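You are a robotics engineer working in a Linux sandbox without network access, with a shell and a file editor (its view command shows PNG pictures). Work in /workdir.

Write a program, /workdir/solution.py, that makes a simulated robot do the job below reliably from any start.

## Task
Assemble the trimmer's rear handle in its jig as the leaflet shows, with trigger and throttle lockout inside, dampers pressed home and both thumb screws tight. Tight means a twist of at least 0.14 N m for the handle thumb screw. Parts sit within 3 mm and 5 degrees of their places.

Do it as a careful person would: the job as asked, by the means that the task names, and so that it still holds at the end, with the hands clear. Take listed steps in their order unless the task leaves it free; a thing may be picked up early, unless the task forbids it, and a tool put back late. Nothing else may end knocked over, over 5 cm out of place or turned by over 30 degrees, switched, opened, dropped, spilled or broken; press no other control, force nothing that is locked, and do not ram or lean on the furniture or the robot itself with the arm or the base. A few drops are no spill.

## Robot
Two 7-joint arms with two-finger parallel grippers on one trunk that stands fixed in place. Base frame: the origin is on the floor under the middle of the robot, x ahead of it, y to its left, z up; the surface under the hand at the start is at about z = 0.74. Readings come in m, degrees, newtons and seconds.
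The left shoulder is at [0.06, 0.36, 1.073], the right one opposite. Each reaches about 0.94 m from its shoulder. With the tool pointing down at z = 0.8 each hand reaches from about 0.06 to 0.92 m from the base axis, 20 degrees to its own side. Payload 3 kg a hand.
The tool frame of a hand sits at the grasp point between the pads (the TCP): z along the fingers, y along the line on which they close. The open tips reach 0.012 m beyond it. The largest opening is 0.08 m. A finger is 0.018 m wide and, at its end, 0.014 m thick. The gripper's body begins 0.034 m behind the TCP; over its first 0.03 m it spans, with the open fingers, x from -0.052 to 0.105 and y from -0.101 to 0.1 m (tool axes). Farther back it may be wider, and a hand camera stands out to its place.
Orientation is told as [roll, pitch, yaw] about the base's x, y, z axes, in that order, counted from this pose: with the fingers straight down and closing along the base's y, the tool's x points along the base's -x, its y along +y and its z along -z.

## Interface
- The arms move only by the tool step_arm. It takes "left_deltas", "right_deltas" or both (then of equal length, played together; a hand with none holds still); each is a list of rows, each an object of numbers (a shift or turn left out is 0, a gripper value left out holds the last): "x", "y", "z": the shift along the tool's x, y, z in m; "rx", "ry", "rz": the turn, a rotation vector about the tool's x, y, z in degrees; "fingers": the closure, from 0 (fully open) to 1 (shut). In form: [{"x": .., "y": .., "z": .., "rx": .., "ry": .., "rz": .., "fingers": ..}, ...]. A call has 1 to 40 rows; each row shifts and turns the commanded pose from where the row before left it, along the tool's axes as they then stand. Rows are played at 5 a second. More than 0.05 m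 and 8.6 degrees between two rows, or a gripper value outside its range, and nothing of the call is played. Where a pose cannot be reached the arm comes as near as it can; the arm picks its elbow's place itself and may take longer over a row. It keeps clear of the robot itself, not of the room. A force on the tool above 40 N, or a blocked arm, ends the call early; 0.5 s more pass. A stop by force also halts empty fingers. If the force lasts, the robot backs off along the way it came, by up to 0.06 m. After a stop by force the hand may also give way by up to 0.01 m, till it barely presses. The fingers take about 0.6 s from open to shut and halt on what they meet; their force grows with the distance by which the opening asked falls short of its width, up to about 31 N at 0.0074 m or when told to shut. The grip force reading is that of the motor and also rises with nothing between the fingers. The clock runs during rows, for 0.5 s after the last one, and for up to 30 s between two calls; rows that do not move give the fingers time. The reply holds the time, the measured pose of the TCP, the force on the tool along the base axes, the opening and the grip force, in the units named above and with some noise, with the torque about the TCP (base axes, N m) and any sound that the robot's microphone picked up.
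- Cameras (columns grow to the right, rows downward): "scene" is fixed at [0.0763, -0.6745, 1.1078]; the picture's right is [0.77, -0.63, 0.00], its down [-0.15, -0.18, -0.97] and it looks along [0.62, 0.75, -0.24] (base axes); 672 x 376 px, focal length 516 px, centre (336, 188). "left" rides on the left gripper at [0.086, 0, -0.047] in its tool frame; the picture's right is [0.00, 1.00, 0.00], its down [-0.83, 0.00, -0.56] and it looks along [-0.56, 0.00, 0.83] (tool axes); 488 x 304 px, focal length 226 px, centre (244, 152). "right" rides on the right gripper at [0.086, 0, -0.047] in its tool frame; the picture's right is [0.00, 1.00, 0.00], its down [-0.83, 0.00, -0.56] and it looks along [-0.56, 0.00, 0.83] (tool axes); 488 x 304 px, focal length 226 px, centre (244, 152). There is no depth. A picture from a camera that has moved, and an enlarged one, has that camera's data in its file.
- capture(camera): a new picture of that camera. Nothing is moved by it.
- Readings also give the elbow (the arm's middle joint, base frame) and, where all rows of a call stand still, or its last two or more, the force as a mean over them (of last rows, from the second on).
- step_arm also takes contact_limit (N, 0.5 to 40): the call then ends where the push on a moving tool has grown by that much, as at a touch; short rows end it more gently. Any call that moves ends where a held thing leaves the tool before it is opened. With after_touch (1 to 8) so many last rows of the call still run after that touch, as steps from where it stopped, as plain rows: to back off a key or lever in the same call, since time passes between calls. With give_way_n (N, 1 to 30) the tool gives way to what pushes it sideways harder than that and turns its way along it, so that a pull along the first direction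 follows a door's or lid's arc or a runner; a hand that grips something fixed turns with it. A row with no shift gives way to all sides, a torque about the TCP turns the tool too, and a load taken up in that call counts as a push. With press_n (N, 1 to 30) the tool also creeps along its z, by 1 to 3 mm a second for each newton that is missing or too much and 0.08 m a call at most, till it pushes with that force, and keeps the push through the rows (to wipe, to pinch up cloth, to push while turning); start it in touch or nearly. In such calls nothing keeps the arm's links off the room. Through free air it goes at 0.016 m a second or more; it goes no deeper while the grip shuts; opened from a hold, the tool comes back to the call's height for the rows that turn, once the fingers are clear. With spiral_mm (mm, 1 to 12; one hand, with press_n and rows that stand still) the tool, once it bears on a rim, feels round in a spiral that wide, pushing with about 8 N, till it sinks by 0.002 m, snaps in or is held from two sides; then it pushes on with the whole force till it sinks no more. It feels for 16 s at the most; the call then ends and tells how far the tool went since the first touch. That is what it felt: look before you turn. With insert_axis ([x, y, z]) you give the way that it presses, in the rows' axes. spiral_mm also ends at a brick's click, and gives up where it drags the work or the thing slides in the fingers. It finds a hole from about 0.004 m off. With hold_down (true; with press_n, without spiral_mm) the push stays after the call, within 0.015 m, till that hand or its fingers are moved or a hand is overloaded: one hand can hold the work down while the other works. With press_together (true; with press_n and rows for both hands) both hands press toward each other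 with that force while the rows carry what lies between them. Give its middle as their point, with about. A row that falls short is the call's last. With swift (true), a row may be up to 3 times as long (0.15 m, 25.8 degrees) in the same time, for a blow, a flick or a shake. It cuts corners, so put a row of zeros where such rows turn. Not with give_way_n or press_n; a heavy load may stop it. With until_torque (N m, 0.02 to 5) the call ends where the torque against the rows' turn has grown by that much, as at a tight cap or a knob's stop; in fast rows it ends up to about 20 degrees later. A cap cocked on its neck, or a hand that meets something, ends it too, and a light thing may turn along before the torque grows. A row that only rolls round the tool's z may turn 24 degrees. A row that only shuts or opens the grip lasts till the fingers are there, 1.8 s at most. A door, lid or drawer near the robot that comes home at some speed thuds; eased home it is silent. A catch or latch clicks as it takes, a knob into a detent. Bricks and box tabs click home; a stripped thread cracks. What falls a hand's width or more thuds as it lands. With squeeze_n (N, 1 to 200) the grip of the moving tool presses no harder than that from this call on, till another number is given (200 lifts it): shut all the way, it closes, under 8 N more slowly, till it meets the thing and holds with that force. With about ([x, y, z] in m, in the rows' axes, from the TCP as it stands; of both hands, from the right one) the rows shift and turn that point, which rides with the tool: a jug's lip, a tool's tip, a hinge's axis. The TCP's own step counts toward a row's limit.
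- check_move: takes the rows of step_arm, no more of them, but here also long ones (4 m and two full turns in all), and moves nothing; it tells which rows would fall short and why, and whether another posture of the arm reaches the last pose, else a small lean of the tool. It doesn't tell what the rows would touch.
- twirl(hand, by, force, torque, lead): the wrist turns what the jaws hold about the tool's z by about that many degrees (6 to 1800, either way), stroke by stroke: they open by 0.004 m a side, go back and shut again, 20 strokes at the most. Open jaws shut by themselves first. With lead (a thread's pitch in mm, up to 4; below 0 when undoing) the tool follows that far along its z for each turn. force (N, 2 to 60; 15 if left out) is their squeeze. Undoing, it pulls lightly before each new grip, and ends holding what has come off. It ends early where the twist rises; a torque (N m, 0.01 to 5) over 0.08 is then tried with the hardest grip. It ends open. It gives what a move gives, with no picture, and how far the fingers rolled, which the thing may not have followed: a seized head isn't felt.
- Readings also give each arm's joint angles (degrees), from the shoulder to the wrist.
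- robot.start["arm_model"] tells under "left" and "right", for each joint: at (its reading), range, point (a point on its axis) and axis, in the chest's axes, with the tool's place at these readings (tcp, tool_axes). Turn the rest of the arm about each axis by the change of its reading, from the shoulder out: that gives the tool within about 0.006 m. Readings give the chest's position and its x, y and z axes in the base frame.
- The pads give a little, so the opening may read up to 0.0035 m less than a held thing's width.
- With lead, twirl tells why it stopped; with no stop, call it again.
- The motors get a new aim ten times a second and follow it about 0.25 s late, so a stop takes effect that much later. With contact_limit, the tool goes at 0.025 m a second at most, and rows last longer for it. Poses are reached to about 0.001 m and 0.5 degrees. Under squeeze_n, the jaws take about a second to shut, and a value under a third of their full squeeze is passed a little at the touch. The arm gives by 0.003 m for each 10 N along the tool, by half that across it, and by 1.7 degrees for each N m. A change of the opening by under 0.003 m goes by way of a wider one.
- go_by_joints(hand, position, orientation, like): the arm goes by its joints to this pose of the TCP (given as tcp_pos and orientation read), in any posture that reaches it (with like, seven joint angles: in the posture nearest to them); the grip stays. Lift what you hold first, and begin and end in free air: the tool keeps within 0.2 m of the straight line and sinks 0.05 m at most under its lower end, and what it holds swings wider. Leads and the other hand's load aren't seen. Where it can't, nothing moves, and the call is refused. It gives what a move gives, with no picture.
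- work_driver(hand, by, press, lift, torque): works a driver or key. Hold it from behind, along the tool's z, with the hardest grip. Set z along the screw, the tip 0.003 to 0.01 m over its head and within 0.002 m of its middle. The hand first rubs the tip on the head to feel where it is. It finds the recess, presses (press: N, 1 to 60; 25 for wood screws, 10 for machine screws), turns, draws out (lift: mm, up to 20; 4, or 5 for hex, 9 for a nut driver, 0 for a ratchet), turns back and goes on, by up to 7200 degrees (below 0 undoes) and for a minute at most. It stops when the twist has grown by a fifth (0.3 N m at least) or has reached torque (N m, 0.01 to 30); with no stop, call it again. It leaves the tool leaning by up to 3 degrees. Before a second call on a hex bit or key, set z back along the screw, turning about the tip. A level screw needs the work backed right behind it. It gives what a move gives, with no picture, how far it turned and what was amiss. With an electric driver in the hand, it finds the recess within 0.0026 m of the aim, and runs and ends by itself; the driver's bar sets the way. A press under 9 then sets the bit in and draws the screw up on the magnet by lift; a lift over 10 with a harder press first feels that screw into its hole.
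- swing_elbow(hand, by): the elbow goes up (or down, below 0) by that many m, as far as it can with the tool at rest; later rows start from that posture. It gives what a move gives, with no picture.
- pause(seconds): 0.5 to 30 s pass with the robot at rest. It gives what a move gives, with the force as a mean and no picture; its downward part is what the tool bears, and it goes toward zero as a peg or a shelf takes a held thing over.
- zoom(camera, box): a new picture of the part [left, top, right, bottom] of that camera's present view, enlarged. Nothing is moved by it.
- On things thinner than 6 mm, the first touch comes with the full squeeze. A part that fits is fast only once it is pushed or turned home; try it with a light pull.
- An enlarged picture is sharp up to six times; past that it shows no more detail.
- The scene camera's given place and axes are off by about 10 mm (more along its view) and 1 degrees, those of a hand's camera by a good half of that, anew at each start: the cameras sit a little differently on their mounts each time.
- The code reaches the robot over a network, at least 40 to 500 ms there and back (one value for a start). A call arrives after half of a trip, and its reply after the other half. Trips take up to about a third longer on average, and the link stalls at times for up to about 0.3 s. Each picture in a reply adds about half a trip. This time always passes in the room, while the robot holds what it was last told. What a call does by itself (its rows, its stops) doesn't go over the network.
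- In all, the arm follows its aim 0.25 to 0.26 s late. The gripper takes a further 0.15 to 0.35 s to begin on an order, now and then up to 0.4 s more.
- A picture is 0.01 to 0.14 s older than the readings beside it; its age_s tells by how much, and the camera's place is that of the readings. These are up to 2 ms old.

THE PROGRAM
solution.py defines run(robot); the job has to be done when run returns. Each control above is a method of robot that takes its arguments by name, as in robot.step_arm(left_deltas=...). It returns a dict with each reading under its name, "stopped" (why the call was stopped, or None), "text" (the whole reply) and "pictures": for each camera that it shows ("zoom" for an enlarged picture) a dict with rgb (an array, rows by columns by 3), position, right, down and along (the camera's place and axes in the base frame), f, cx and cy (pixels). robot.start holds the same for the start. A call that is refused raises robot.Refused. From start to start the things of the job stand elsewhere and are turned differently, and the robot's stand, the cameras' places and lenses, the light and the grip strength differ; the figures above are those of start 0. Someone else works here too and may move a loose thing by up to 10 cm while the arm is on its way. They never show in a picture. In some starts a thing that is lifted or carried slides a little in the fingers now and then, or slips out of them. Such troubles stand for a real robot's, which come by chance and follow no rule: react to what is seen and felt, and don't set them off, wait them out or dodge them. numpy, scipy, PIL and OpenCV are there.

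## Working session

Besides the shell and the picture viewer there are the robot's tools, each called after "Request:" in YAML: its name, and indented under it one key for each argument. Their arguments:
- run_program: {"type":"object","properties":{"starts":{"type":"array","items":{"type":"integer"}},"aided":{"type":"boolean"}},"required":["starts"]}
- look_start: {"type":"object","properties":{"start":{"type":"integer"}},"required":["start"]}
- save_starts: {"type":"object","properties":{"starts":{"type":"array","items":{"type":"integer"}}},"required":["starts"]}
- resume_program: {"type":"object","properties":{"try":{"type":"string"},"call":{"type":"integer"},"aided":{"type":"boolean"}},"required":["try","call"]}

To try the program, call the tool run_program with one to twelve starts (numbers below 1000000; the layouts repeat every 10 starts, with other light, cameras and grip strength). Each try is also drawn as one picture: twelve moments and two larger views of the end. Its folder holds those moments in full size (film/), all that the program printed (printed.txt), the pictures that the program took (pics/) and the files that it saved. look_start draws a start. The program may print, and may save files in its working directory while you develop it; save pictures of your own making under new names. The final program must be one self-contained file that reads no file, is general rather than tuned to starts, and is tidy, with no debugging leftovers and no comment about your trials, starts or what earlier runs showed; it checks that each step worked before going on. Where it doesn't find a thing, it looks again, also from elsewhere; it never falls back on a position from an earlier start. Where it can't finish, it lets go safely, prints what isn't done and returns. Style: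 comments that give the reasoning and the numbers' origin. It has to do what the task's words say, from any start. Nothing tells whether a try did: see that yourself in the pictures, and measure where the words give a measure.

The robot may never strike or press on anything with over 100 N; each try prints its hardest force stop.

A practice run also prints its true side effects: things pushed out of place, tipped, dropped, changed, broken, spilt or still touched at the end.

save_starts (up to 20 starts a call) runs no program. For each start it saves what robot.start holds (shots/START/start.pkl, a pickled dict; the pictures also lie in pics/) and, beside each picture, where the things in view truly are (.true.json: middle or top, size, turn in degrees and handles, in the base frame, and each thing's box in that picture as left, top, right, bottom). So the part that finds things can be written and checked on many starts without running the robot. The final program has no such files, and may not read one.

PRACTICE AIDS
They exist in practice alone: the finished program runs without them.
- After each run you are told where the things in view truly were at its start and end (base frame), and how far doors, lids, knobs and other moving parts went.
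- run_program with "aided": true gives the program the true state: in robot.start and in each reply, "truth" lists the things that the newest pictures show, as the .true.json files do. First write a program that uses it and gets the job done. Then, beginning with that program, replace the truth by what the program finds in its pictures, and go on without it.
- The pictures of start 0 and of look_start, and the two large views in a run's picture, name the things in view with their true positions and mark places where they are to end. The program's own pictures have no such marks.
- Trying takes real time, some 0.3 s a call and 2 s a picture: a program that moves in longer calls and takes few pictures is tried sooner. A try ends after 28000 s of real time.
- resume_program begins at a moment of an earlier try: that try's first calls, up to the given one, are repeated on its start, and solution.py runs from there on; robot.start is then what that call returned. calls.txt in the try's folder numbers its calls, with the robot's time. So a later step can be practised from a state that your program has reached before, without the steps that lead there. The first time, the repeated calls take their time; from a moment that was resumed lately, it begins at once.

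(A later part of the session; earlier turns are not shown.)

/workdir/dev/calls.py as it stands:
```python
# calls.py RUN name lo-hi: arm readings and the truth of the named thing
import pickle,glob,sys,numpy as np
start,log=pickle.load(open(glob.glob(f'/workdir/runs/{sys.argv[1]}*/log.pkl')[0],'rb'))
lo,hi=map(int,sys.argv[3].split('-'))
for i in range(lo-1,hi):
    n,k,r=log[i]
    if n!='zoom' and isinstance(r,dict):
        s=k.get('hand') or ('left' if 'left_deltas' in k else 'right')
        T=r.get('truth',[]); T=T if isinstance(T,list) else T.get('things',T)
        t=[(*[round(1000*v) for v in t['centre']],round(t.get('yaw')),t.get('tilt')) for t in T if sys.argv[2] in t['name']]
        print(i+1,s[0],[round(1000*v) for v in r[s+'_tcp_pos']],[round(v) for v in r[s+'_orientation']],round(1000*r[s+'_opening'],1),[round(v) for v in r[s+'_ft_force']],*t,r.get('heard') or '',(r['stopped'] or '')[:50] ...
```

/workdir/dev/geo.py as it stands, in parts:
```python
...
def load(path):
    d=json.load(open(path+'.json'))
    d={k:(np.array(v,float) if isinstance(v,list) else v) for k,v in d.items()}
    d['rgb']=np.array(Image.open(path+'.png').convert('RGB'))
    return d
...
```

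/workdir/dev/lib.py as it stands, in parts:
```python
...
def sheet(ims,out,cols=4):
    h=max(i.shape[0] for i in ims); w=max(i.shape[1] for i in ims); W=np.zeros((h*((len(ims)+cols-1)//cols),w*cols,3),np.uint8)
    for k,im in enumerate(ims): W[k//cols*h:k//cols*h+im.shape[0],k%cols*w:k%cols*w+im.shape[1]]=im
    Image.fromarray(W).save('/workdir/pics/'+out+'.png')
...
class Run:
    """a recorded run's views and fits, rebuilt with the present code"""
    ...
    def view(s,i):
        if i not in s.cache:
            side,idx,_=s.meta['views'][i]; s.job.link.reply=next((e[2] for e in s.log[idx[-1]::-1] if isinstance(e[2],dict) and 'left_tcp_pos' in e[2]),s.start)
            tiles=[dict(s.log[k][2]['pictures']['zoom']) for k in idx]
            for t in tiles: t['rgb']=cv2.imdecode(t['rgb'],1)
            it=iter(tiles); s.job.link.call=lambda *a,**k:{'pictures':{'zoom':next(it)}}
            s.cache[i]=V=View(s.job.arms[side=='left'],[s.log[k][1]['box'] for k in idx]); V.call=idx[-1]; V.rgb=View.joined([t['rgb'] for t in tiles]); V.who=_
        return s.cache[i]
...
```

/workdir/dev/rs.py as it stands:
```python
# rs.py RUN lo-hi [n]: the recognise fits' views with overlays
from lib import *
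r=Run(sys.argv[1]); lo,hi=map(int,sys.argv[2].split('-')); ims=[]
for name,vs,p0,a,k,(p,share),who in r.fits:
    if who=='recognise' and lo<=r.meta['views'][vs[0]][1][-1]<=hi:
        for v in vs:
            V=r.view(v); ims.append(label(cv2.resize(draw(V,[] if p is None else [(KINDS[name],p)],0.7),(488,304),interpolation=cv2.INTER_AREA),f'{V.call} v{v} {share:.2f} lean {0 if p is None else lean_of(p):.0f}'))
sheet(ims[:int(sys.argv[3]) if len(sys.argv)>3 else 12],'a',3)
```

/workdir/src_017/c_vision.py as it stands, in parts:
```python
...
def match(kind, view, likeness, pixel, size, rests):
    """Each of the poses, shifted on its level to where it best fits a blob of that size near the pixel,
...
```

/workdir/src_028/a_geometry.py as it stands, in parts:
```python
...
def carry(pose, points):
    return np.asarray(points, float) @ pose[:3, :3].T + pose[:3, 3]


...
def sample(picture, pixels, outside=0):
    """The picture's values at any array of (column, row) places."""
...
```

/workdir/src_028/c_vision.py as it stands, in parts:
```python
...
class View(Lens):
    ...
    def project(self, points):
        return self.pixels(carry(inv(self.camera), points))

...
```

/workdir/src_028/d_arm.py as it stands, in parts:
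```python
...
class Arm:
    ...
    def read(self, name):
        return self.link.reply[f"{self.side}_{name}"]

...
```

```bash
cd /workdir/dev; cat > t51.py <<'EOF'
# located screws against the truth
import pickle,glob,sys,re,numpy as np
for pre in sys.argv[1:]:
  for d in sorted(glob.glob(f'/workdir/runs/{pre}*')):
    try: notes=open(d+'/notes.txt').read().splitlines()
    except: continue
    if not any('located thumb' in l for l in notes): continue
    start,log=pickle.load(open(d+'/log.pkl','rb'))
    for l in notes:
        m=re.match(r'\s*(\d+)\s+located thumb screw (\S+) \[(.*?)\] lean (\S+) yaw (\S+)',l)
        if not m or float(m[2])<0.4: continue
        c=int(m[1]); p=np.array(m[3].split(),float)
        for i in range(c-1,0,-1):
            r=log[i][2]
            if isinstance(r,dict) and 'truth' in r and log[i][0]!='zoom':
                T=r['truth']; T=T if isinstance(T,list) else T.get('things',T)
                t=[t for t in T if 'thumb screw' in t['name']]
                if t: break
        t=min(t,key=lambda t:np.linalg.norm(1000*np.array(t['centre'])-p))
        print(d[-11:],c,'score',m[2],p.round(1),'lean',m[4],'| true',(1000*np.array(t['centre'])).round(1),t.get('tilt'))
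EOF
./py t51.py 02 | cut -c1-150
```

```text
023_start12 464 score 0.40 [ 705.7 -133.8  768.6] lean 4.73 | true [ 706. -134.  757.] 0
024_start16 154 score 0.46 [ 626.3 -266.8  752.2] lean 8.14 | true [ 639. -191.  757.] 0
024_start16 219 score 0.46 [ 712.  -400.1  750.1] lean 57.95 | true [ 639. -191.  757.] 0
024_start16 303 score 0.48 [ 701.5 -319.2  751.3] lean 63.53 | true [ 639. -191.  757.] 0
024_start16 309 score 0.48 [ 701.4 -319.1  751.9] lean 63.42 | true [ 639. -191.  757.] 0
024_start16 315 score 0.49 [ 626.5 -266.7  751.8] lean 7.60 | true [ 639. -191.  757.] 0
024_start16 333 score 0.47 [ 701.4 -319.1  751.5] lean 63.38 | true [ 639. -191.  757.] 0
024_start16 374 score 0.45 [ 699.8 -318.6  750. ] lean 59.88 | true [ 639. -191.  757.] 0
024_start16 469 score 0.43 [ 702.2 -322.2  769. ] lean 31.63 | true [ 639. -191.  757.] 0
024_start16 541 score 0.44 [ 702.  -321.9  768.9] lean 28.99 | true [ 639. -191.  757.] 0
024_start16 565 score 0.40 [1012.1 -243.2  761.7] lean 58.55 | true [ 762. -114.  763.] 90
024_start16 663 score 0.49 [ 701.3 -319.2  751.8] lean 60.60 | true [ 639. -191.  757.] 0
024_start16 687 score 0.46 [ 699.8 -318.7  751.2] lean 8.78 | true [ 639. -191.  757.] 0
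024_start16 734 score 0.49 [ 700.  -318.9  751.1] lean 10.31 | true [ 639. -191.  757.] 0
024_start16 740 score 0.47 [ 699.9 -319.1  751.7] lean 61.50 | true [ 639. -191.  757.] 0
024_start16 794 score 0.50 [ 699.5 -318.6  751.3] lean 58.36 | true [ 639. -191.  757.] 0
024_start16 846 score 0.48 [ 700.8 -319.6  751.1] lean 63.84 | true [ 639. -191.  757.] 0
024_start16 852 score 0.48 [ 700.6 -319.6  751.8] lean 63.29 | true [ 639. -191.  757.] 0
024_start16 876 score 0.49 [ 699.3 -319.6  750.8] lean 10.77 | true [ 639. -191.  757.] 0
024_start16 918 score 0.47 [ 700.6 -319.7  751.7] lean 63.00 | true [ 639. -191.  757.] 0
024_start16 973 score 0.50 [ 698.7 -319.2  751.2] lean 58.94 | true [ 639. -191.  757.] 0
024_start16 1049 score 0.48 [ 698.7 -318.4  751.3] lean 63.61 | true [ 639. -191.  757.] 0
024_start16 1055 score 0.48 [ 698.4 -318.2  751.8] lean 63.03 | true [ 639. -191.  757.] 0
024_start16 1079 score 0.47 [ 698.3 -318.3  751.8] lean 62.96 | true [ 639. -191.  757.] 0
024_start16 1122 score 0.48 [ 698.5 -318.4  751.7] lean 63.00 | true [ 639. -191.  757.] 0
024_start16 1134 score 0.40 [1012.  -243.2  762.3] lean 56.14 | true [ 753. -125.  763.] 90
025_start19 201 score 0.46 [1001.  -110.2  759.8] lean 112.00 | true [ 703. -352.  757.] 0
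025_start19 207 score 0.48 [ 999.8 -109.2  762.3] lean 85.02 | true [ 703. -352.  757.] 0
026_start17 197 score 0.81 [ 777.8 -393.9  752.4] lean 69.06 | true [ 777. -405.  748.] 70
026_start17 325 score 0.61 [ 704.2 -277.8  787.9] lean 3.60 | true [ 705. -278.  777.] 0
027_start27 515 score 0.71 [ 770.8 -322.   781.6] lean 0.00 | true [ 771. -322.  769.] 0
027_start27 593 score 0.68 [ 683.  -104.5  757.3] lean 177.17 | true [ 683. -105.  769.] 180
027_start27 626 score 0.62 [700.  -25.9 752. ] lean 78.01 | true [691. -21. 751.] 90
027_start27 695 score 0.74 [729.9  17.7 752.6] lean 60.09 | true [733.   8. 748.] 70
027_start27 745 score 0.45 [ 648.6 -110.5  757.3] lean 170.78 | true [ 649. -109.  757.] 180
027_start27 752 score 0.88 [ 648.6 -109.3  744.6] lean 180.00 | true [ 649. -109.  757.] 180
027_start27 781 score 0.74 [665.  -88.8 745. ] lean 180.00 | true [666. -89. 757.] 180
027_start27 808 score 0.68 [668.8 -86.2 745. ] lean 178.00 | true [669. -87. 757.] 180
027_start29 739 score 0.68 [ 803.8 -151.2  784.7] lean 180.00 | true [ 804. -151.  797.] 180
027_start29 770 score 0.71 [ 700.5 -269.5  751.2] lean 87.00 | true [ 689. -270.  751.] 90
027_start29 802 score 0.67 [ 699.8 -269.5  751.2] lean 60.02 | true [ 694. -260.  748.] 71
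028_start31 180 score 0.86 [ 780.  -220.   744.3] lean 180.00 | true [ 781. -220.  757.] 180
028_start31 215 score 0.66 [ 700.3 -170.9  753.3] lean 78.04 | true [ 707. -181.  751.] 90
028_start31 271 score 0.64 [ 698.9 -169.7  753.8] lean 78.01 | true [ 706. -179.  751.] 90
028_start31 323 score 0.65 [ 699.  -171.2  752.5] lean 78.01 | true [ 706. -181.  751.] 90
028_start31 372 score 0.66 [ 699.  -171.9  753.3] lean 76.01 | true [ 706. -182.  751.] 90
028_start31 431 score 0.68 [ 698.6 -173.   753. ] lean 78.01 | true [ 705. -183.  751.] 90
028_start31 484 score 0.64 [ 696.5 -173.6  753.8] lean 78.01 | true [ 703. -183.  751.] 90
028_start31 541 score 0.65 [ 693.6 -174.6  752.8] lean 78.04 | true [ 700. -185.  751.] 90
028_start31 591 score 0.61 [ 690.8 -177.   755.3] lean 78.00 | true [ 698. -186.  751.] 90
028_start31 615 score 0.78 [ 729.1 -221.4  751.5] lean 87.00 | true [ 740. -216.  751.] 90
028_start32 254 score 0.72 [658.  -55.4 752.4] lean 87.00 | true [653. -45. 751.] 90
028_start32 285 score 0.76 [700.2 -50.9 753.4] lean 69.00 | true [710. -56. 748.] 70
028_start33 187 score 0.89 [ 605.  -218.8  745. ] lean 180.00 | true [ 605. -219.  757.] 180
028_start33 226 score 0.69 [694.   24.6 754.3] lean 52.03 | true [685.  29. 748.] 70
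028_start33 266 score 0.76 [696.7  19.1 751.8] lean 87.04 | true [707.  13. 751.] 90
028_start33 306 score 0.79 [702.2  18.3 752.8] lean 65.15 | true [712.  12. 748.] 71
028_start33 372 score 0.82 [703.7  18.  752.5] lean 69.02 | true [713.  12. 748.] 71
028_start33 448 score 0.48 [744.2 -86.  757.3] lean 178.00 | true [745. -86. 769.] 180
028_start33 454 score 0.46 [744.2 -86.  757. ] lean 178.00 | true [745. -86. 769.] 180
028_start33 477 score 0.45 [ 998.  -182.2  761.5] lean 42.16 | true [ 750. -220.  777.] 0
028_start33 483 score 0.47 [ 998.5 -180.5  759.5] lean 113.99 | true [ 750. -220.  777.] 0
028_start33 535 score 0.47 [ 998.8 -180.   759.3] lean 111.99 | true [ 750. -220.  777.] 0
028_start33 602 score 0.56 [743.2 -83.5 775.5] lean 22.00 | true [745. -86. 769.] 180
028_start34 211 score 0.77 [ 763.2 -203.5  744.3] lean 180.00 | true [ 764. -203.  757.] 180
028_start34 248 score 0.82 [ 738.8 -215.   750.8] lean 88.00 | true [ 727. -215.  751.] 90
028_start34 270 score 0.76 [ 739.  -215.7  751.8] lean 87.00 | true [ 727. -215.  751.] 90
028_start34 308 score 0.75 [ 739.8 -220.1  752.8] lean 69.02 | true [ 745. -230.  748.] 71
028_start34 379 score 0.60 [741.8   4.2 756.3] lean 180.00 | true [742.   4. 769.] 180
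028_start34 406 score 0.52 [742.2   4.2 756.5] lean 180.00 | true [742.   4. 769.] 180
028_start34 412 score 0.54 [742.2   4.2 756.5] lean 180.00 | true [742.   4. 769.] 180
028_start34 420 score 0.60 [742.8   4.2 755.8] lean 178.00 | true [742.   4. 769.] 180
028_start34 447 score 0.49 [742.5   6.2 756.5] lean 178.00 | true [743.   6. 769.] 180
028_start34 453 score 0.51 [742.5   6.2 756.5] lean 178.00 | true [743.   6. 769.] 180
028_start34 461 score 0.61 [743.    6.  756.8] lean 180.00 | true [743.   6. 769.] 180
028_start34 490 score 0.52 [743.2   5.5 756.8] lean 180.00 | true [744.   6. 769.] 180
028_start34 496 score 0.53 [743.2   5.5 755.8] lean 180.00 | true [744.   6. 769.] 180
028_start34 504 score 0.65 [743.5   5.5 756.8] lean 180.00 | true [744.   6. 769.] 180
028_start34 532 score 0.53 [743.2   5.8 757. ] lean 178.00 | true [743.   6. 769.] 180
028_start34 538 score 0.55 [743.2   5.8 756.8] lean 178.00 | true [743.   6. 769.] 180
028_start34 547 score 0.64 [743.2   6.2 756.5] lean 180.00 | true [743.   6. 769.] 180
028_start34 575 score 0.51 [743.2   6.5 756.8] lean 180.00 | true [743.   7. 769.] 180
028_start34 581 score 0.52 [743.2   6.5 756.8] lean 180.00 | true [743.   7. 769.] 180
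028_start34 591 score 0.63 [743.    6.5 756.5] lean 180.00 | true [743.   7. 769.] 180
028_start36 152 score 0.57 [749.  -95.8 756.6] lean 180.00 | true [749. -96. 769.] 180
028_start36 176 score 0.59 [748.  -95.  756.8] lean 178.00 | true [749. -95. 769.] 180
028_start36 201 score 0.57 [749.8 -94.8 756.8] lean 180.00 | true [750. -95. 769.] 180
028_start36 225 score 0.54 [745.8 -90.5 756.6] lean 180.00 | true [746. -90. 769.] 180
028_start36 231 score 0.52 [745.8 -90.5 757.6] lean 178.00 | true [746. -90. 769.] 180
028_start36 237 score 0.52 [745.8 -90.2 756.3] lean 180.00 | true [746. -90. 769.] 180
028_start36 368 score 0.53 [746.2 -90.  756. ] lean 180.00 | true [747. -90. 769.] 180
028_start36 374 score 0.49 [746.2 -90.  756.3] lean 180.00 | true [747. -90. 769.] 180
028_start36 380 score 0.53 [746.5 -90.  756.6] lean 180.00 | true [747. -90. 769.] 180
028_start36 386 score 0.55 [746.2 -90.  756.3] lean 180.00 | true [747. -90. 769.] 180
028_start36 411 score 0.55 [743.2 -89.2 756.8] lean 177.17 | true [744. -90. 769.] 180
028_start36 417 score 0.53 [744.  -89.5 756.6] lean 180.00 | true [744. -90. 769.] 180
028_start36 423 score 0.49 [743.5 -89.5 757. ] lean 178.00 | true [744. -90. 769.] 180
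028_start36 475 score 0.53 [744.  -89.5 756.8] lean 180.00 | true [744. -90. 769.] 180
028_start36 566 score 0.56 [744.2 -89.2 757. ] lean 180.00 | true [744. -90. 769.] 180
028_start36 590 score 0.52 [745.5 -86.  756.6] lean 180.00 | true [746. -86. 769.] 180
028_start36 596 score 0.51 [745.5 -86.  757.6] lean 180.00 | true [746. -86. 769.] 180
028_start36 602 score 0.49 [745.  -85.8 756.6] lean 178.00 | true [746. -86. 769.] 180
028_start38 215 score 0.55 [ 886.8 -251.4  751.3] lean 170.16 | true [ 888. -250.  757.] 180
028_start38 246 score 0.48 [ 688.2 -284.4  751.3] lean 167.37 | true [ 690. -283.  757.] 180
028_start38 252 score 0.89 [ 689.9 -283.4  745.6] lean 180.00 | true [ 690. -283.  757.] 180
028_start38 283 score 0.86 [ 696.  -302.9  751.8] lean 87.00 | true [ 691. -292.  751.] 90
028_start38 314 score 0.81 [ 700.6 -301.   752.6] lean 69.00 | true [ 706. -310.  748.] 71
028_start38 377 score 0.51 [731.8  -9.2 779.3] lean 168.00 | true [732.  -9. 797.] 180
028_start38 383 score 0.60 [731.8  -9.2 784.6] lean 178.00 | true [732.  -9. 797.] 180
028_start38 418 score 0.85 [699.8  63.  752.3] lean 88.00 | true [688.  63. 751.] 90
028_start38 438 score 0.83 [699.5  62.8 751.6] lean 90.00 | true [688.  63. 751.] 90
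028_start38 459 score 0.83 [699.5  63.  752.3] lean 88.00 | true [688.  63. 751.] 90
028_start38 483 score 0.83 [693.8  64.1 753.8] lean 67.00 | true [683.  64. 748.] 70
028_start40 366 score 0.62 [ 934.6 -144.   752.3] lean 124.00 | true [ 929. -152.  751.] 90
028_start40 382 score 0.79 [ 935.8 -142.2  750.5] lean 86.00 | true [ 929. -152.  751.] 90
028_start40 398 score 0.72 [ 935.2 -142.8  751.8] lean 78.00 | true [ 929. -152.  751.] 90
028_start41 280 score 0.69 [ 808.  -215.8  745.3] lean 178.00 | true [ 809. -216.  757.] 180
028_start41 305 score 0.73 [ 808.2 -216.   744.5] lean 180.00 | true [ 809. -216.  757.] 180
028_start41 328 score 0.74 [ 808.2 -216.   744.5] lean 180.00 | true [ 809. -216.  757.] 180
028_start41 362 score 0.76 [ 706.  -168.6  751.8] lean 87.02 | true [ 711. -180.  751.] 90
028_start41 397 score 0.80 [ 699.6 -169.2  751.3] lean 74.01 | true [ 695. -160.  748.] 70
028_start41 468 score 0.41 [ 763.8 -164.7  759.8] lean 163.88 | true [ 763. -164.  757.] 180
028_start41 475 score 0.87 [ 762.  -164.4  745. ] lean 180.00 | true [ 763. -164.  757.] 180
028_start41 507 score 0.76 [ 703.1 -167.8  752. ] lean 85.00 | true [ 709. -178.  751.] 90
028_start41 565 score 0.76 [ 703.7 -167.6  752.5] lean 85.00 | true [ 710. -178.  751.] 90
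```

```bash
cd /workdir; for s in 34 38 41 33; do echo == $s; grep -n -B3 -E "met something|closed to" runs/028_start$s/notes.txt | cut -c1-190; done; grep -E "plan thumb|located thumb|TROUBLE|Trying" runs/029_start42/printed.txt | cut -c1-200
```

```text
== 34
85-248   settled thumb screw False [738.75 -215 750.79] 88.00 -18.50
86-248 plan thumb screw right via [ 726. -197.] lean 70 cost 3.29 pitch 6.00 -12.00 yaw -0.00 grip [-4.89 0 33.73] 22.00
87-253     lower [-0.8 -1 -9.35] [0.1, 0.3, -0.7] stopped in row 11 (right hand): the forc None
88:253 TROUBLE the fingers met something over the thumb screw
== 38
165-418   settled thumb screw False [699.75 63 752.3] 88.00 -17.00
166-418 plan thumb screw left via [700.  97.] lean 70 cost 2.07 pitch 12.00 -6.00 yaw -0.00 grip [-5.34 0 30.33] 22.00
167-421     lower [-0.21 0.1 -8.12] [0.3, 0.5, -0.1] stopped in row 10 (left hand): the force None
168:421 TROUBLE the fingers met something over the thumb screw
--
175-438   settled thumb screw False [699.5 62.75 751.55] 90.00 -17.75
176-438 plan thumb screw left via [700.  42.] lean 72 cost 2.29 pitch -12.00 6.00 yaw -180.00 grip [-5.38 0 30.14] 22.00
177-442     lower [-0.26 -0.25 -8.97] [-0.1, -0.2, 0.2] stopped in row 10 (left hand): the force None
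178:442 TROUBLE the fingers met something over the thumb screw
== 41
93-280   settled thumb screw False [808 -215.75 745.29] 178.00 -24.00
94-280 plan thumb screw right via [ 671. -170.] lean 94 cost 28.89 pitch 48.00 -36.00 yaw -150.03 grip [7.12 3.86 16.9] 22.00
95-287     lower [-0.49 -0.59 -11.87] [-1.0, 0.2, -0.6] stopped in row 15 (right hand): the forc None
96:287 TROUBLE the fingers met something over the thumb screw
--
103-305   settled thumb screw False [808.25 -216 744.54] 180.00 33.25
104-305 plan thumb screw right via [ 715. -195.] lean 90 cost 38.69 pitch -30.00 60.00 yaw -45.00 grip [7.4 -7.4 18.88] 22.00
105-309     lower [0.65 2.2 -19.54] [-0.9, 0.3, 0.2] stopped in row 12 (right hand): the forc None
106:309 TROUBLE the fingers met something over the thumb screw
== 33
Trying again: the stop switch isn't where it was.
TROUBLE the stop switch isn't where it was
plan thumb screw right direct cost 14.555708918506031 pitch 29.999999999999993 29.99998576779281 yaw -179.9999999999991 grip [-8.96409975e+00  4.94462029e-07  3.65262817e+01] 22.0
plan thumb screw right direct cost 14.024190444178334 pitch 29.999999999999996 30.000048458263652 yaw 179.99999999999594 grip [-8.96410798e+00  6.33634272e-07  3.65262719e+01] 22.0
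plan thumb screw right direct cost 0.7935760587671721 pitch 1.0822930077983442e-05 0.0 yaw 14.999999999999998 grip [ 0.  0. 32.] 22
plan thumb screw right direct cost 0.18714315356064673 pitch 7.912940102296988e-05 0.0 yaw 14.999999999999998 grip [ 0.  0. 32.] 22
Trying again: the thumb screw doesn't go in.
TROUBLE the thumb screw doesn't go in
plan thumb screw right direct cost 0.18691785529853672 pitch 0.4365171874825042 0.0 yaw 14.999999999999998 grip [ 0.  0. 32.] 22
plan thumb screw right direct cost 0.18734306576528872 pitch 0.43657708038052984 0.0 yaw 14.999999999999998 grip [ 0.  0. 32.] 22
Trying again: the thumb screw doesn't go in.
TROUBLE the thumb screw doesn't go in
plan thumb screw right direct cost 0.1883295379832562 pitch 0.7927418270727352 0.0 yaw 14.999999999999998 grip [ 0.  0. 32.] 22
plan thumb screw right direct cost 0.18852521803114228 pitch 0.7928008576766253 0.0 yaw 14.999999999999998 grip [ 0.  0. 32.] 22
Trying again: the thumb screw doesn't go in.
TROUBLE the thumb screw doesn't go in
plan thumb screw right via [ 703. -162.] lean 61 cost 6.706191301071766 pitch -36.0 24.0 yaw 15.003200936597857 grip [-1.1647158  -0.3168622  30.59468977] 22.0
  located thumb screw 0.822483 [ 686.67685803 -141.7910166   752.29093866] lean 69.14183774467845 yaw 124.51781156800466
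plan thumb screw right direct cost 9.395645878958145 pitch -29.999999999999996 40.0 yaw 177.39377015834725 grip [-3.53167502  0.16075722 33.21324444] 22.0
```

```bash
cd /workdir/dev; ./py calls.py 028_start34 "thumb screw" 247-256; ./py calls.py 028_start38 "thumb screw" 417-424;  ./py calls.py 028_start41 "thumb screw" 280-289; ./py calls.py 028_start41 "thumb screw" 305-311; cd ..; grep -n -A60 "plan thumb screw right direct cost 14.5" runs/029_start42/printed.txt | cut -c1-170 | head -90
```

```text
247 r [722, -232, 847] [0, -2, 42] 80.1 [0, 1, 0] (727, -215, 751, -89, 90) (798, -435, 757, -45, 0)  
249 r [745, -214, 814] [0, 6, 0] 80.1 [0, 0, 0] (727, -215, 751, -89, 90) (798, -435, 757, -45, 0)  
250 r [743, -215, 817] [0, 6, 0] 80.1 [0, -1, 0] (727, -215, 751, -89, 90) (798, -435, 757, -45, 0)  
251 r [743, -217, 780] [0, 6, 0] 30.2 [0, 0, 0] (727, -215, 751, -89, 90) (798, -435, 757, -45, 0)  
252 r [743, -216, 781] [0, 6, 0] 30.2 [0, 0, 0] (727, -215, 751, -89, 90) (798, -435, 757, -45, 0)  
253 r [744, -214, 765] [0, 6, 0] 30.2 [0, 0, -1] (727, -215, 751, -89, 90) (798, -435, 757, -45, 0)  stopped in row 11 (right hand): the force on the t
254 r [743, -213, 840] [0, 6, 0] 30.2 [0, 0, 0] (727, -215, 751, -89, 90) (798, -435, 757, -45, 0)  
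255 r [696, -225, 909] [-1, 34, -168] 79.7 [-1, 0, 0] (727, -215, 751, -89, 90) (798, -435, 757, -45, 0)  
417 l [688, 79, 849] [0, -2, -55] 80.0 [0, 0, 0] (688, 63, 751, 90, 90) (751, -169, 777, 48, 0)  
419 l [701, 63, 818] [0, 12, 0] 80.0 [0, 0, 0] (688, 63, 751, 90, 90) (751, -169, 777, 48, 0)  
420 l [701, 63, 782] [0, 12, 0] 29.6 [1, -1, 1] (688, 63, 751, 90, 90) (751, -169, 777, 48, 0)  
421 l [701, 63, 766] [0, 12, 0] 29.6 [0, 0, 0] (688, 63, 751, 90, 90) (751, -169, 777, 48, 0)  stopped in row 10 (left hand): the force on the to
422 l [701, 64, 841] [0, 12, 0] 29.6 [0, -1, 0] (688, 63, 751, 90, 90) (751, -169, 777, 48, 0)  
423 l [660, 82, 907] [0, 34, 155] 80.0 [0, 0, 0] (688, 63, 751, 90, 90) (751, -169, 777, 48, 0)  
281 r [803, -215, 819] [0, 48, 150] 79.6 [0, 0, -1] (809, -216, 757, 23, 180) (786, -357, 757, -124, 0)  
282 r [800, -210, 818] [0, 48, 150] 79.6 [-1, 0, -1] (809, -216, 757, 23, 180) (786, -357, 757, -124, 0)  
283 r [802, -213, 792] [0, 48, 150] 30.3 [1, 0, 0] (809, -216, 757, 23, 180) (786, -357, 757, -124, 0)  
284 r [801, -211, 792] [0, 48, 150] 30.3 [0, 0, 0] (809, -216, 757, 23, 180) (786, -357, 757, -124, 0)  
285 r [802, -212, 793] [0, 48, 150] 30.3 [0, -1, 0] (809, -216, 757, 23, 180) (786, -357, 757, -124, 0)  
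286 r [801, -211, 793] [0, 48, 150] 30.3 [0, 0, -1] (809, -216, 757, 23, 180) (786, -357, 757, -124, 0)  
287 r [802, -211, 770] [0, 48, 150] 30.3 [-1, 0, -1] (809, -216, 757, 23, 180) (786, -357, 757, -124, 0)  stopped in row 15 (right hand): the force on the t
288 r [803, -211, 841] [0, 48, 150] 30.3 [0, 0, 1] (809, -216, 757, 23, 180) (786, -357, 757, -124, 0)  
289 r [763, -225, 907] [0, 34, -169] 80.1 [0, -1, 0] (809, -216, 757, 23, 180) (786, -357, 757, -124, 0)  
306 r [799, -222, 816] [0, -30, 45] 80.1 [1, -1, -1] (809, -216, 757, 23, 180) (786, -357, 757, -124, 0)  
307 r [803, -223, 792] [0, -30, 45] 30.3 [0, 0, 0] (809, -216, 757, 23, 180) (786, -357, 757, -124, 0)  
308 r [801, -224, 793] [0, -30, 45] 30.3 [0, 0, 0] (809, -216, 757, 23, 180) (786, -357, 757, -124, 0)  
309 r [800, -226, 774] [0, -30, 45] 30.3 [-1, 0, 0] (809, -216, 757, 23, 180) (786, -357, 757, -124, 0)  stopped in row 12 (right hand): the force on the t
310 r [800, -225, 840] [0, -30, 45] 30.3 [0, 0, -1] (809, -216, 757, 23, 180) (786, -357, 757, -124, 0)  
311 r [764, -223, 907] [0, 34, -170] 80.2 [1, 0, 0] (809, -216, 757, 23, 180) (786, -357, 757, -124, 0)  
258:plan thumb screw right direct cost 14.555708918506031 pitch 29.999999999999993 29.99998576779281 yaw -179.9999999999991 grip [-8.96409975e+00  4.94462029e-07  3.65262
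259-  measured thumb screw 1 [ 9.39120205e+02 -2.82486225e+02  7.40234664e+02  4.60589445e-06
260-  4.84796161e-05  5.14996029e-01] change [ 0.33178698  0.14070921 -0.06143057] 0.6666666666666666
261-plan thumb screw right direct cost 14.024190444178334 pitch 29.999999999999996 30.000048458263652 yaw 179.99999999999594 grip [-8.96410798e+00  6.33634272e-07  3.6526
262-    lower [-0.74350995 -0.26679909  1.46094296] [0.4, 0.3, 0.5] None None
263-  shut 20.1 42.0 [-0.7, -0.3, -0.4]
264-  hold [0. 0.] 0.721543 0.721543 fit [ 0.01332249 -0.17551849  0.19160536 -0.01695498 -0.46131566  0.02629772] 0.3359375 20.1
265-  hold [0. 0.] 0.6490069 0.6490069 fit [ 0.30330298 -0.10357502  0.02936887 -0.01086755 -0.13738212 -0.01533267] 0.328125 20.1
266-  aligned [ 0.09316794 -0.08954483  0.33262303] 0.2109629310228344
267-    lower [-0.32739291 -0.32500961  0.41721656] [0.4, 0.5, -0.1] None None
268-  gap 2.582783438090132 [-0.32739291 -0.32500961 -2.58278344]
269-    lower [-0.27949539  0.11103383  0.5909447 ] [0.1, -0.1, -0.6] None None
270-  twirl [-1.27949539  1.81103383  2.1909447 ] None 1010.0 None 33.7
271-  twirl [-0.57949539  0.81103383  3.1909447 ] None 890.0 None 34.0
272-  twirl [-0.27949539  0.31103383  2.8909447 ] the twist at the wrist rose to the torque asked for 365.0 None 33.5
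273-    lower [-0.17949539 -0.28896617 -4.1090553 ] [1.4, -0.6, 0.1] stopped in row 12 (right hand): the forc None
274-    pressed 4 {} [0.7, 0.7, 4.4] None 
275-  felt 5.990944701728722
276-plan thumb screw right direct cost 0.7935760587671721 pitch 1.0822930077983442e-05 0.0 yaw 14.999999999999998 grip [ 0.  0. 32.] 22
277-  measured thumb screw 1 [ 6.95328134e+02 -1.37393123e+02  7.40213232e+02 -5.76006327e-05
278-  6.66307561e-05 -4.13150648e-01] change [ 0.65401762 -0.08052499 -0.08285333] 0.8828828828828829
279-plan thumb screw right direct cost 0.18714315356064673 pitch 7.912940102296988e-05 0.0 yaw 14.999999999999998 grip [ 0.  0. 32.] 22
280-    lower [-0.87182901 -0.39309099  0.81323162] [0.0, -0.5, -0.1] None None
281-  measured thumb screw 2 [ 6.95804065e+02 -1.37125726e+02  7.40198166e+02 -1.44352369e-04
282-  1.82919640e-04 -4.13151516e-01] change [ 0.47593171  0.26739663 -0.01506609] 0.7207207207207207
283-  shut 20.7 41.7 [1.5, 0.3, 0.5]
284-  in hand [-0.13339265 -0.44310677 -0.75517314 -0.27364029 -0.65976418 -0.03843238] 0.9380530973451328
285-  hold [0. 0.] 0.6987892 0.6987892 fit [-0.26724534  0.04078085  0.10467236  0.5433453   0.01211022 -0.03980575] 0.8070175438596491 20.7
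286-  hold [0. 0.] 0.7545922 0.7545922 fit [-0.74660028  0.10310915  0.48366288  0.25733564  0.15119619 -0.01365982] 0.9826086956521739 20.7
287-  aligned [0.24412279 0.00714454 0.73089692] 0.2518119491299785
288-    lower [ -0.28277684   0.04263482 -10.7667149 ] [-0.2, 0.7, -0.2] stopped in row 4 (right hand): the force None
289-  gap 13.766714901714977 [ -0.28277684   0.04263482 -13.7667149 ]
290-  hold [0. 0.] 0.7720744 0.7720744 fit [-0.7166334   0.11026019  0.46833758  0.31204492  0.1134787  -0.00510692] 0.9826086956521739 20.7
291-  aligned [0.18240735 0.04297531 0.13249977] 0.3425554749158089
292-    lower [-0.0826186   0.16039191 -9.5667149 ] [-0.6, -0.3, -1.1] stopped in row 4 (right hand): the force None
293-  gap 12.566714901714931 [  2.41722316   0.14263482 -12.5667149 ]
294-  hold [0. 0.] 0.7616414 0.7616414 fit [-0.75467672  0.08029977  0.45674299  0.1524119   0.28009345  0.04483794] 0.9826086956521739 20.7
295-  aligned [-0.11894653 -0.35587097  0.43381699] 0.08109084533664668
296-    lower [ -0.18284184  -0.27485638 -10.8667149 ] [0.6, 0.5, -0.4] stopped in row 4 (right hand): the force None
297-  gap 13.866714901714886 [ -2.68277684  -0.25736518 -13.8667149 ]
298-Trying again: the thumb screw doesn't go in.
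299-TROUBLE the thumb screw doesn't go in
300-  hold [0. 0.] 0.8893249 0.8893249 fit [-0.63271685  0.05184653  0.18281212 -0.3383493   0.78883373 -0.02001309] 0.9553571428571429 20.7
301-    lower [ 0.17402006  0.50817751 -5.97398085] [0.4, 0.5, 0.8] stopped in row 6 (right hand): the force None
302-plan thumb screw right direct cost 0.18691785529853672 pitch 0.4365171874825042 0.0 yaw 14.999999999999998 grip [ 0.  0. 32.] 22
303-  measured thumb screw 1 [ 6.95144540e+02 -1.37335377e+02  7.40098417e+02 -1.66425543e-01
304-  4.07594302e-01 -4.13149663e-01] change [-1.41081029 -1.04014902 -0.08177004] 0.8288288288288288
305-plan thumb screw right direct cost 0.18734306576528872 pitch 0.43657708038052984 0.0 yaw 14.999999999999998 grip [ 0.  0. 32.] 22
306-    lower [-0.32748557  0.75675018  0.19747197] [-0.8, -0.1, 0.0] None None
307-  measured thumb screw 2 [ 6.95820938e+02 -1.37052235e+02  7.40137644e+02 -1.66528412e-01
308-  4.07716947e-01 -4.13152675e-01] change [0.67639795 0.28314225 0.03922777] 0.6666666666666666
309-  shut 20.8 41.8 [0.5, -0.3, -0.9]
310-  in hand [-0.00910806 -0.22141308 -0.58250364 -0.14941552 -0.02896479  0.09509103] 0.9217391304347826
311-  hold [0. 0.] 0.6765002 0.6765002 fit [-0.68146833  0.10653552  0.4327344  -0.15763644 -0.59287808 -0.00785973] 0.8 20.8
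312-  hold [0. 0.] 0.7448867 0.7448867 fit [-0.85806325  0.08415528  0.59512073  0.17970963 -0.2560445  -0.006215  ] 0.9827586206896551 20.8
313-  aligned [-0.17765161 -0.14924601  0.00818885] 0.44112994249313947
314-    lower [  0.31748238  -0.978139   -10.89167184] [-0.4, 0.3, -0.7] stopped in row 4 (right hand): the force None
315-  gap 13.891671840391837 [  0.31748238  -0.978139   -13.89167184]
316-  hold [0. 0.] 0.75383663 0.75383663 fit [-8.65325916e-01  8.96128846e-02  6.07906824e-01  2.26590757e-01
317- -3.54694904e-01  3.99119998e-05] 0.9741379310344828 20.8
318-  aligned [0.3234497  0.25901743 0.20818885] 0.06512467112899803
```

```bash
cd /workdir; cat > dev/t52.py <<'EOF'
import pickle,glob,sys
start,log=pickle.load(open(glob.glob(f'/workdir/runs/{sys.argv[1]}*/log.pkl')[0],'rb'))
for c in map(int,sys.argv[2:]):
    n,k,r=log[c-1]; print(c,n,{a:b for a,b in k.items() if 'deltas' not in a}); print(r['text'][:900])
EOF
cd dev; ./py t52.py 028_start34 253;  ./py t52.py 028_start38 421; ./py t52.py 028_start41 309; cd ..; ls runs/029_start42 | head; ls runs/029_start42/pics | wc -l;  grep -n "" runs/029_start42/calls.txt | sed -n '440,475p' | cut -c1-200
```

```text
253 step_arm {'contact_limit': 4}
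time_s: 544.4
left_tcp_pos: [0.5201, 0.6202, 0.9496]
left_orientation: [0.1, 0.1, -135.8]
left_ft_force: [-0.1, 0.7, 0.2]
left_ft_torque: [0.0, 0.01, 0.0]
left_opening: 0.0801
left_grasp_force: 0.2
left_joint angles: [-6.3, 6.7, -23.4, 130.3, 4.1, 43.5, -168.2]
left_elbow: [0.1688, 0.4082, 1.3815]
right_tcp_pos: [0.7441, -0.214, 0.7652]
right_orientation: [-0.1, 6.0, 0.1]
right_ft_force: [0.1, 0.3, -0.7]
right_ft_torque: [-0.03, 0.0, 0.01]
right_opening: 0.0302
right_grasp_force: 0.0
right_joint angles: [16.3, 53.9, -5.7, 81.3, 7.5, 51.1, 7.7]
right_elbow: [0.3565, -0.2833, 1.1949]
right joints allow a turn about the tool's z of: [130.0, -240.0]
chest position: [-0.0001, 0.0, 1.0732]
chest axes: [[1.0, 0.0, 0.0], [0.0, 1.0, 0.0], [0.0, 0.0, 1.0]]
stopped in row 11 (right hand): the force on the tool changed by as much as was asked; the commanded pose now lies on the row's line, as far al
421 step_arm {'contact_limit': 4}
time_s: 1486.9
left_tcp_pos: [0.7011, 0.0629, 0.7658]
left_orientation: [0.2, 12.0, 0.2]
left_ft_force: [0.3, 0.5, -0.1]
left_ft_torque: [0.0, 0.0, 0.01]
left_opening: 0.0296
left_grasp_force: 0.0
left_joint angles: [26.0, 58.4, -3.1, 71.5, 8.4, 61.5, 19.5]
left_elbow: [0.3409, 0.2255, 1.1645]
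right_tcp_pos: [0.5204, -0.6197, 0.9504]
right_orientation: [-0.2, -0.1, 57.2]
right_ft_force: [0.2, -0.9, 0.5]
right_ft_torque: [-0.01, -0.03, -0.06]
right_opening: 0.0799
right_grasp_force: 0.0
right_joint angles: [-26.0, 6.1, -3.4, 130.4, 0.7, 43.4, -87.2]
right_elbow: [0.164, -0.4138, 1.3788]
left joints allow a turn about the tool's z of: [250.0, -110.0]
chest position: [0.0, 0.0, 1.0729]
chest axes: [[1.0, 0.0, 0.0], [0.0, 1.0, 0.0], [0.0, 0.0, 1.0]]
stopped in row 10 (left hand): the force on the tool changed by as much as was asked; the commanded pose now lies on the row's line, as far alon
309 step_arm {'contact_limit': 4}
time_s: 841.4
left_tcp_pos: [0.5207, 0.6193, 0.9491]
left_orientation: [0.1, -0.1, -135.5]
left_ft_force: [0.0, 0.0, -0.4]
left_ft_torque: [0.0, -0.03, -0.03]
left_opening: 0.0797
left_grasp_force: 0.1
left_joint angles: [-22.1, 6.4, -7.4, 130.1, 1.3, 43.6, -165.8]
left_elbow: [0.1644, 0.4144, 1.3759]
right_tcp_pos: [0.8002, -0.2256, 0.7742]
right_orientation: [0.0, -30.2, 45.1]
right_ft_force: [-0.9, 0.3, 0.2]
right_ft_torque: [0.02, 0.02, 0.0]
right_opening: 0.0303
right_grasp_force: 0.2
right_joint angles: [-0.9, 54.2, 13.6, 90.1, 32.1, 15.1, -69.8]
right_elbow: [0.3623, -0.3434, 1.1925]
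right joints allow a turn about the tool's z of: [200.0, -200.0]
chest position: [0.0001, -0.0, 1.0729]
chest axes: [[1.0, 0.0, 0.0], [0.0, 1.0, 0.0], [0.0, 0.0, 1.0]]
stopped in row 12 (right hand): the force on the tool changed by as much as was asked; the commanded pose now lies on the row's line, 
calls.txt
film
film.png
pics
printed.txt
solution.py
342
440:440 819.0 s step_arm
441:441 820.0 s step_arm
442:442 820.1 s zoom
443:443 822.0 s step_arm
444:444 825.0 s step_arm
445:445 825.0 s zoom
446:446 826.0 s step_arm
447:447 827.0 s step_arm
448:448 827.9 s step_arm
449:449 828.0 s zoom
450:450 829.7 s step_arm
451:451 835.8 s step_arm
452:452 835.9 s zoom
453:453 837.0 s step_arm
454:454 837.8 s step_arm
455:455 838.6 s step_arm
456:456 838.7 s zoom
457:457 840.4 s step_arm
458:458 841.4 s step_arm
459:459 842.4 s step_arm
460:460 842.5 s zoom
461:461 844.0 s step_arm
462:462 845.0 s step_arm
463:463 846.0 s step_arm
464:464 846.1 s zoom
465:465 847.6 s step_arm
466:466 848.6 s step_arm
467:467 850.2 s step_arm
468:468 856.0 s step_arm
469:469 856.1 s zoom
470:470 857.3 s step_arm
471:471 859.1 s step_arm
472:472 860.2 s step_arm
473:473 861.4 s step_arm
474:474 862.9 s step_arm
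475:475 863.9 s step_arm
```

```bash
cd /workdir/dev; cat t46.py; ./py rs.py 028_start38 410-440 6; cat > t53.py <<'EOF'
import pickle,glob,sys
start,log=pickle.load(open(glob.glob(f'/workdir/runs/{sys.argv[1]}*/log.pkl')[0],'rb'))
for c in map(int,sys.argv[2:]):
    n,k,r=log[c-1]; print(c,n,r['stopped'], r['time_s']-log[c-2][2].get('time_s',0)); print([ {a:round(b,4) for a,b in row.items()} for row in (k.get('left_deltas') or k.get('right_deltas'))][:2], len(k.get('left_deltas') or k.get('right_deltas')))
EOF
./py t53.py 028_start38 421 442;  ./py t53.py 028_start34 253; ./py t53.py 028_start41 287 309; ./py calls.py 028_start38 "thumb screw" 459-466
```

```text
from lib import *
r=Run('027_start27'); ims=[]
for i,(side,idx,who) in enumerate(r.meta['views']):
    if (620<=idx[-1]<=650 or 695<=idx[-1]<=712 or 524<idx[-1]<535) and len(idx)==1:
        V=r.view(i); ims.append(label(np.ascontiguousarray(V.rgb[::-1,::-1]),f'{V.call} {who}'))
sheet(ims[:12],'a',3)
421 step_arm stopped in row 10 (left hand): the force on the tool changed by as much as was asked; the commanded pose now lies on the row's line, as far along as the tool got 3.7000000000000455
[{'x': -0.0004, 'y': 0.0, 'z': 0.0019, 'rx': 0.0122, 'ry': -0.0, 'rz': 0.015}, {'x': -0.0004, 'y': 0.0, 'z': 0.0019, 'rx': 0.0122, 'ry': -0.0, 'rz': 0.015}] 14
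442 step_arm stopped in row 10 (left hand): the force on the tool changed by as much as was asked; the commanded pose now lies on the row's line, as far along as the tool got 3.7000000000000455
[{'x': 0.0004, 'y': 0.0, 'z': 0.0019, 'rx': 0.0093, 'ry': -0.0154, 'rz': 0.0075}, {'x': 0.0004, 'y': 0.0, 'z': 0.0019, 'rx': 0.0093, 'ry': -0.0154, 'rz': 0.0075}] 14
253 step_arm stopped in row 11 (right hand): the force on the tool changed by as much as was asked; the commanded pose now lies on the row's line, as far along as the tool got 3.699999999999932
[{'x': -0.0002, 'y': 0.0001, 'z': 0.0019, 'rx': -0.0162, 'ry': 0.0, 'rz': 0.0077}, {'x': -0.0002, 'y': 0.0001, 'z': 0.0019, 'rx': -0.0162, 'ry': 0.0, 'rz': 0.0077}] 14
287 step_arm stopped in row 15 (right hand): the force on the tool changed by as much as was asked; the commanded pose now lies on the row's line, as far along as the tool got 5.0
[{'x': -0.0014, 'y': 0.0, 'z': 0.0014, 'rx': -0.0159, 'ry': 0.0167, 'rz': 0.0143}, {'x': -0.0014, 'y': 0.0, 'z': 0.0014, 'rx': -0.0159, 'ry': 0.0167, 'rz': 0.0143}] 19
309 step_arm stopped in row 12 (right hand): the force on the tool changed by as much as was asked; the commanded pose now lies on the row's line, as far along as the tool got 4.0
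[{'x': 0.001, 'y': 0.0, 'z': 0.0017, 'rx': 0.0026, 'ry': 0.0105, 'rz': 0.0046}, {'x': 0.001, 'y': 0.0, 'z': 0.0017, 'rx': 0.0026, 'ry': 0.0105, 'rz': 0.0046}] 20
460 l [700, 63, 835] [0, 0, 0] 79.7 [-1, -1, -1] (688, 63, 751, 90, 90) (751, -169, 777, 48, 0)  
461 l [700, 62, 787] [0, 0, 0] 0.0 [0, 1, 0] (688, 63, 751, 90, 90) (751, -169, 777, 48, 0)  
462 l [701, 63, 774] [0, 0, 0] 0.0 [-1, 0, 1] (688, 64, 751, 89, 90) (751, -169, 777, 48, 0)  stopped in row 8 (left hand): the force on the too
463 l [701, 63, 774] [0, 0, 0] 0.0 [-1, 0, 3] (688, 64, 751, 90, 90) (751, -169, 777, 48, 0)  
464 l [707, 64, 775] [0, 0, 0] 0.0 [0, 0, 5] (691, 64, 754, 69, 104) (751, -169, 777, 48, 0)  
465 l [707, 64, 803] [0, 0, 0] 0.0 [0, 0, 0] (683, 64, 748, 117, 70) (751, -169, 777, 48, 0)  
466 l [707, 64, 803] [0, 0, 0] 8.0 [-1, 0, 0] (683, 64, 748, 117, 70) (751, -169, 777, 48, 0)  
```

View /workdir/pics/a.png

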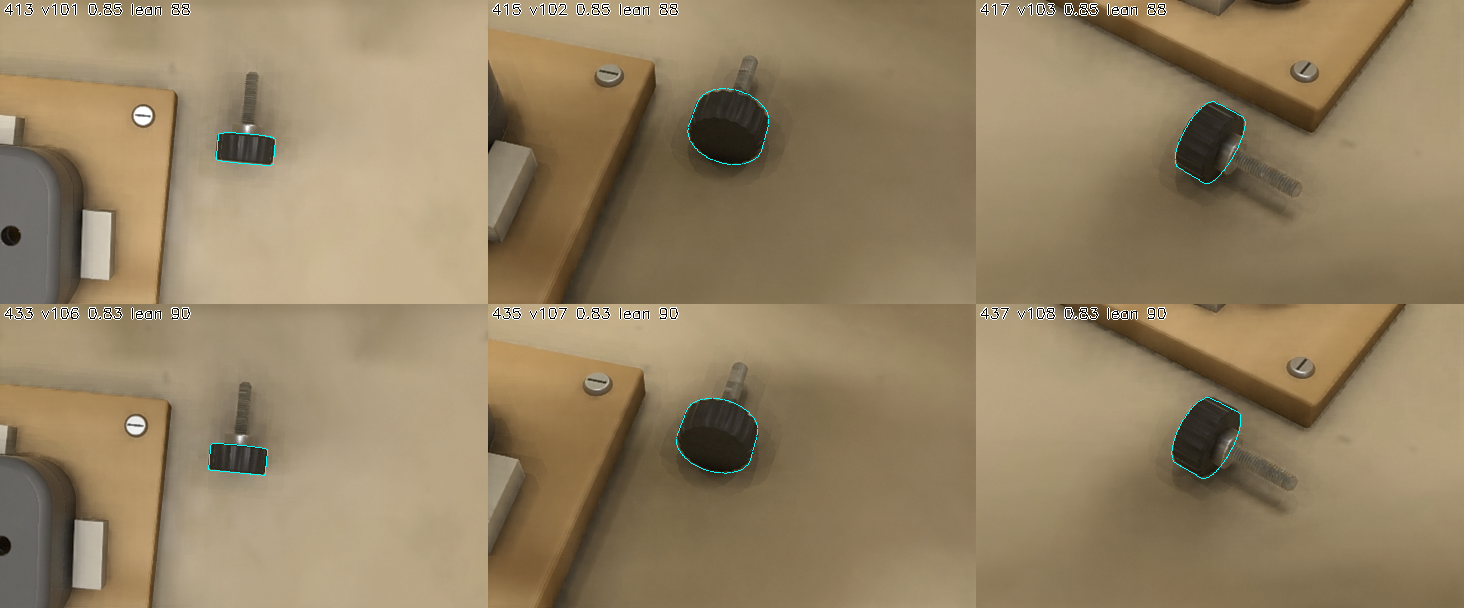

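```bash
cd /workdir/dev; cat lib.py | head -80; grep -m2 calibrated ../runs/028_start38/notes.txt | cut -c1-200;  grep -m2 calibrated ../runs/028_start34/notes.txt | cut -c1-200
```

```text
import glob,pickle,sys,re,time
from PIL import Image
exec(''.join(open(f).read() for f in sorted(glob.glob('/workdir/src/[a-z]_*.py'))))
np.set_printoptions(suppress=True,linewidth=160)
def loadlog(run):
    start,log=pickle.load(open(glob.glob(f'/workdir/runs/{run}*/log.pkl')[0],'rb'))
    for n,k,r in log:
        if isinstance(r,dict):
            for p in r.get('pictures',{}).values(): p['rgb']=cv2.imdecode(p['rgb'],1)
    return start,log
class Done(Exception): pass
class Replay:
    """feeds the recorded replies back; moves are matched loosely"""
    class Refused(Exception): pass
    def __init__(s,run): s.start,s.log=loadlog(run); s.i=0
    def __getattr__(s,name):
        def f(**k):
            if s.i>=len(s.log): raise Done('log ended')
            n,kk,r=s.log[s.i]; s.i+=1
            if n!=name: raise Done(f'call {s.i}: log has {n}, asked {name}')
            if isinstance(r,str): raise s.Refused(r)
            return r
        return f
_init=View.__init__
ALL=[]
def draw(view,items,gam=0.8):
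    im=np.ascontiguousarray((255*(view.rgb/255.)**gam).astype(np.uint8))
    f=view.fingers().astype(np.uint8); im[(f>0)&(cv2.erode(f,np.ones((3,3)))==0)]=(255,0,255)
    for solid,pose in [(s,p) for k,p in items for s,_ in k.looks]:
        ic=inv(view.camera)@pose; p,n=solid.silhouette(view,ic,int(65*solid.radius**.5))
        for x,y in np.round(view.pixels(carry(ic,p))).astype(int): im[y,x]=(0,255,255)
    return np.ascontiguousarray(im[::-1,::-1])
def sheet(ims,out,cols=4):
    h=max(i.shape[0] for i in ims); w=max(i.shape[1] for i in ims); W=np.zeros((h*((len(ims)+cols-1)//cols),w*cols,3),np.uint8)
    for k,im in enumerate(ims): W[k//cols*h:k//cols*h+im.shape[0],k%cols*w:k%cols*w+im.shape[1]]=im
    Image.fromarray(W).save('/workdir/pics/'+out+'.png')
KINDS={k.name:k for k in [LOWER_SHELL]+[k for k,_ in STEPS]}
class Run:
    """a recorded run's views and fits, rebuilt with the present code"""
    def __init__(s,run):
        s.dir=glob.glob(f'/workdir/runs/{run}*/')[0]
        s.start,s.log=pickle.load(open(s.dir+'log.pkl','rb')); s.meta=m=pickle.load(open(s.dir+'meta.pkl','rb'))
        class R: start=s.start
        s.job=j=Job(R); j.jig=j.bench.jig=m['jig']; s.fits=m['fits']; s.cache={}
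        for a in j.arms: a.mount,_,a.table_colour=m['arms'][a.side]; a.calibrated=True
        for a in j.arms: a.offset=m.get('offsets',{}).get(a.side,np.zeros(3))
    def view(s,i):
        if i not in s.cache:
            side,idx,_=s.meta['views'][i]; s.job.link.reply=next((e[2] for e in s.log[idx[-1]::-1] if isinstance(e[2],dict) and 'left_tcp_pos' in e[2]),s.start)
            tiles=[dict(s.log[k][2]['pictures']['zoom']) for k in idx]
            for t in tiles: t['rgb']=cv2.imdecode(t['rgb'],1)
            it=iter(tiles); s.job.link.call=lambda *a,**k:{'pictures':{'zoom':next(it)}}
            s.cache[i]=V=View(s.job.arms[side=='left'],[s.log[k][1]['box'] for k in idx]); V.call=idx[-1]; V.rgb=View.joined([t['rgb'] for t in tiles]); V.who=_
        return s.cache[i]
def label(im,t): cv2.putText(im,t,(3,14),0,0.5,(255,255,255),2); cv2.putText(im,t,(3,14),0,0.5,(0,0,0),1); return im
 48 calibrated right [-2.32 2.54 4.26 -0.07 -0.42 0.19] [769.04 -104.29 752.02 0 -0 -90.06] 0.81
 52 calibrated right [-2.31 2.72 4 -0.05 -0.43 0.2] [769.03 -104.3 752.3 0 -0 -90.08] 0.81
 55 calibrated right [-1.33 4.37 5.49 -0.41 -0.31 0.33] [768.88 -54.45 751.08 0 0 -90.06] 0.68
 59 calibrated right [-1.4 5.01 4.29 -0.38 -0.3 0.37] [768.75 -54.52 752.29 0 0 -90.09] 0.63
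```

```bash
cd /workdir/dev; cat > t54.py <<'EOF'
# the jig seen from above, rectified at the board's level
from lib import *
ims=[]
for run in sys.argv[1:]:
    r=Run(run); jig=r.meta['jig']
    best=None
    for i,(side,idx,who) in enumerate(r.meta['views'][:6]):
        V=r.view(i); d=np.linalg.norm(V.project(jig[:3,3])-V.centre)
        if best is None or d<best[0]: best=(d,V)
    V=best[1]
    g=np.stack(np.broadcast_arrays(np.arange(-180,180,.5)[None],np.arange(130,-130,-.5)[:,None],0.),-1)
    im=np.ascontiguousarray(sample(V.rgb.astype(np.float32),V.project(carry(jig,g))).astype(np.uint8))
    P=lambda x,y:(int((x+180)*2),int((130-y)*2))
    cv2.rectangle(im,P(-130,-88),P(125,88),(0,255,255),1)
    for x in range(-170,180,10): cv2.line(im,P(x,0),P(x,2 if x%50 else 6),(255,0,0),1)
    for y in range(-120,130,10): cv2.line(im,P(0,y),P(2 if y%50 else 6,y),(255,0,0),1)
    ims.append(im)
sheet(ims,'a',2)
EOF
./py t54.py 028_start38 028_start34 028_start41 028_start32
```

```text
(no output)
```

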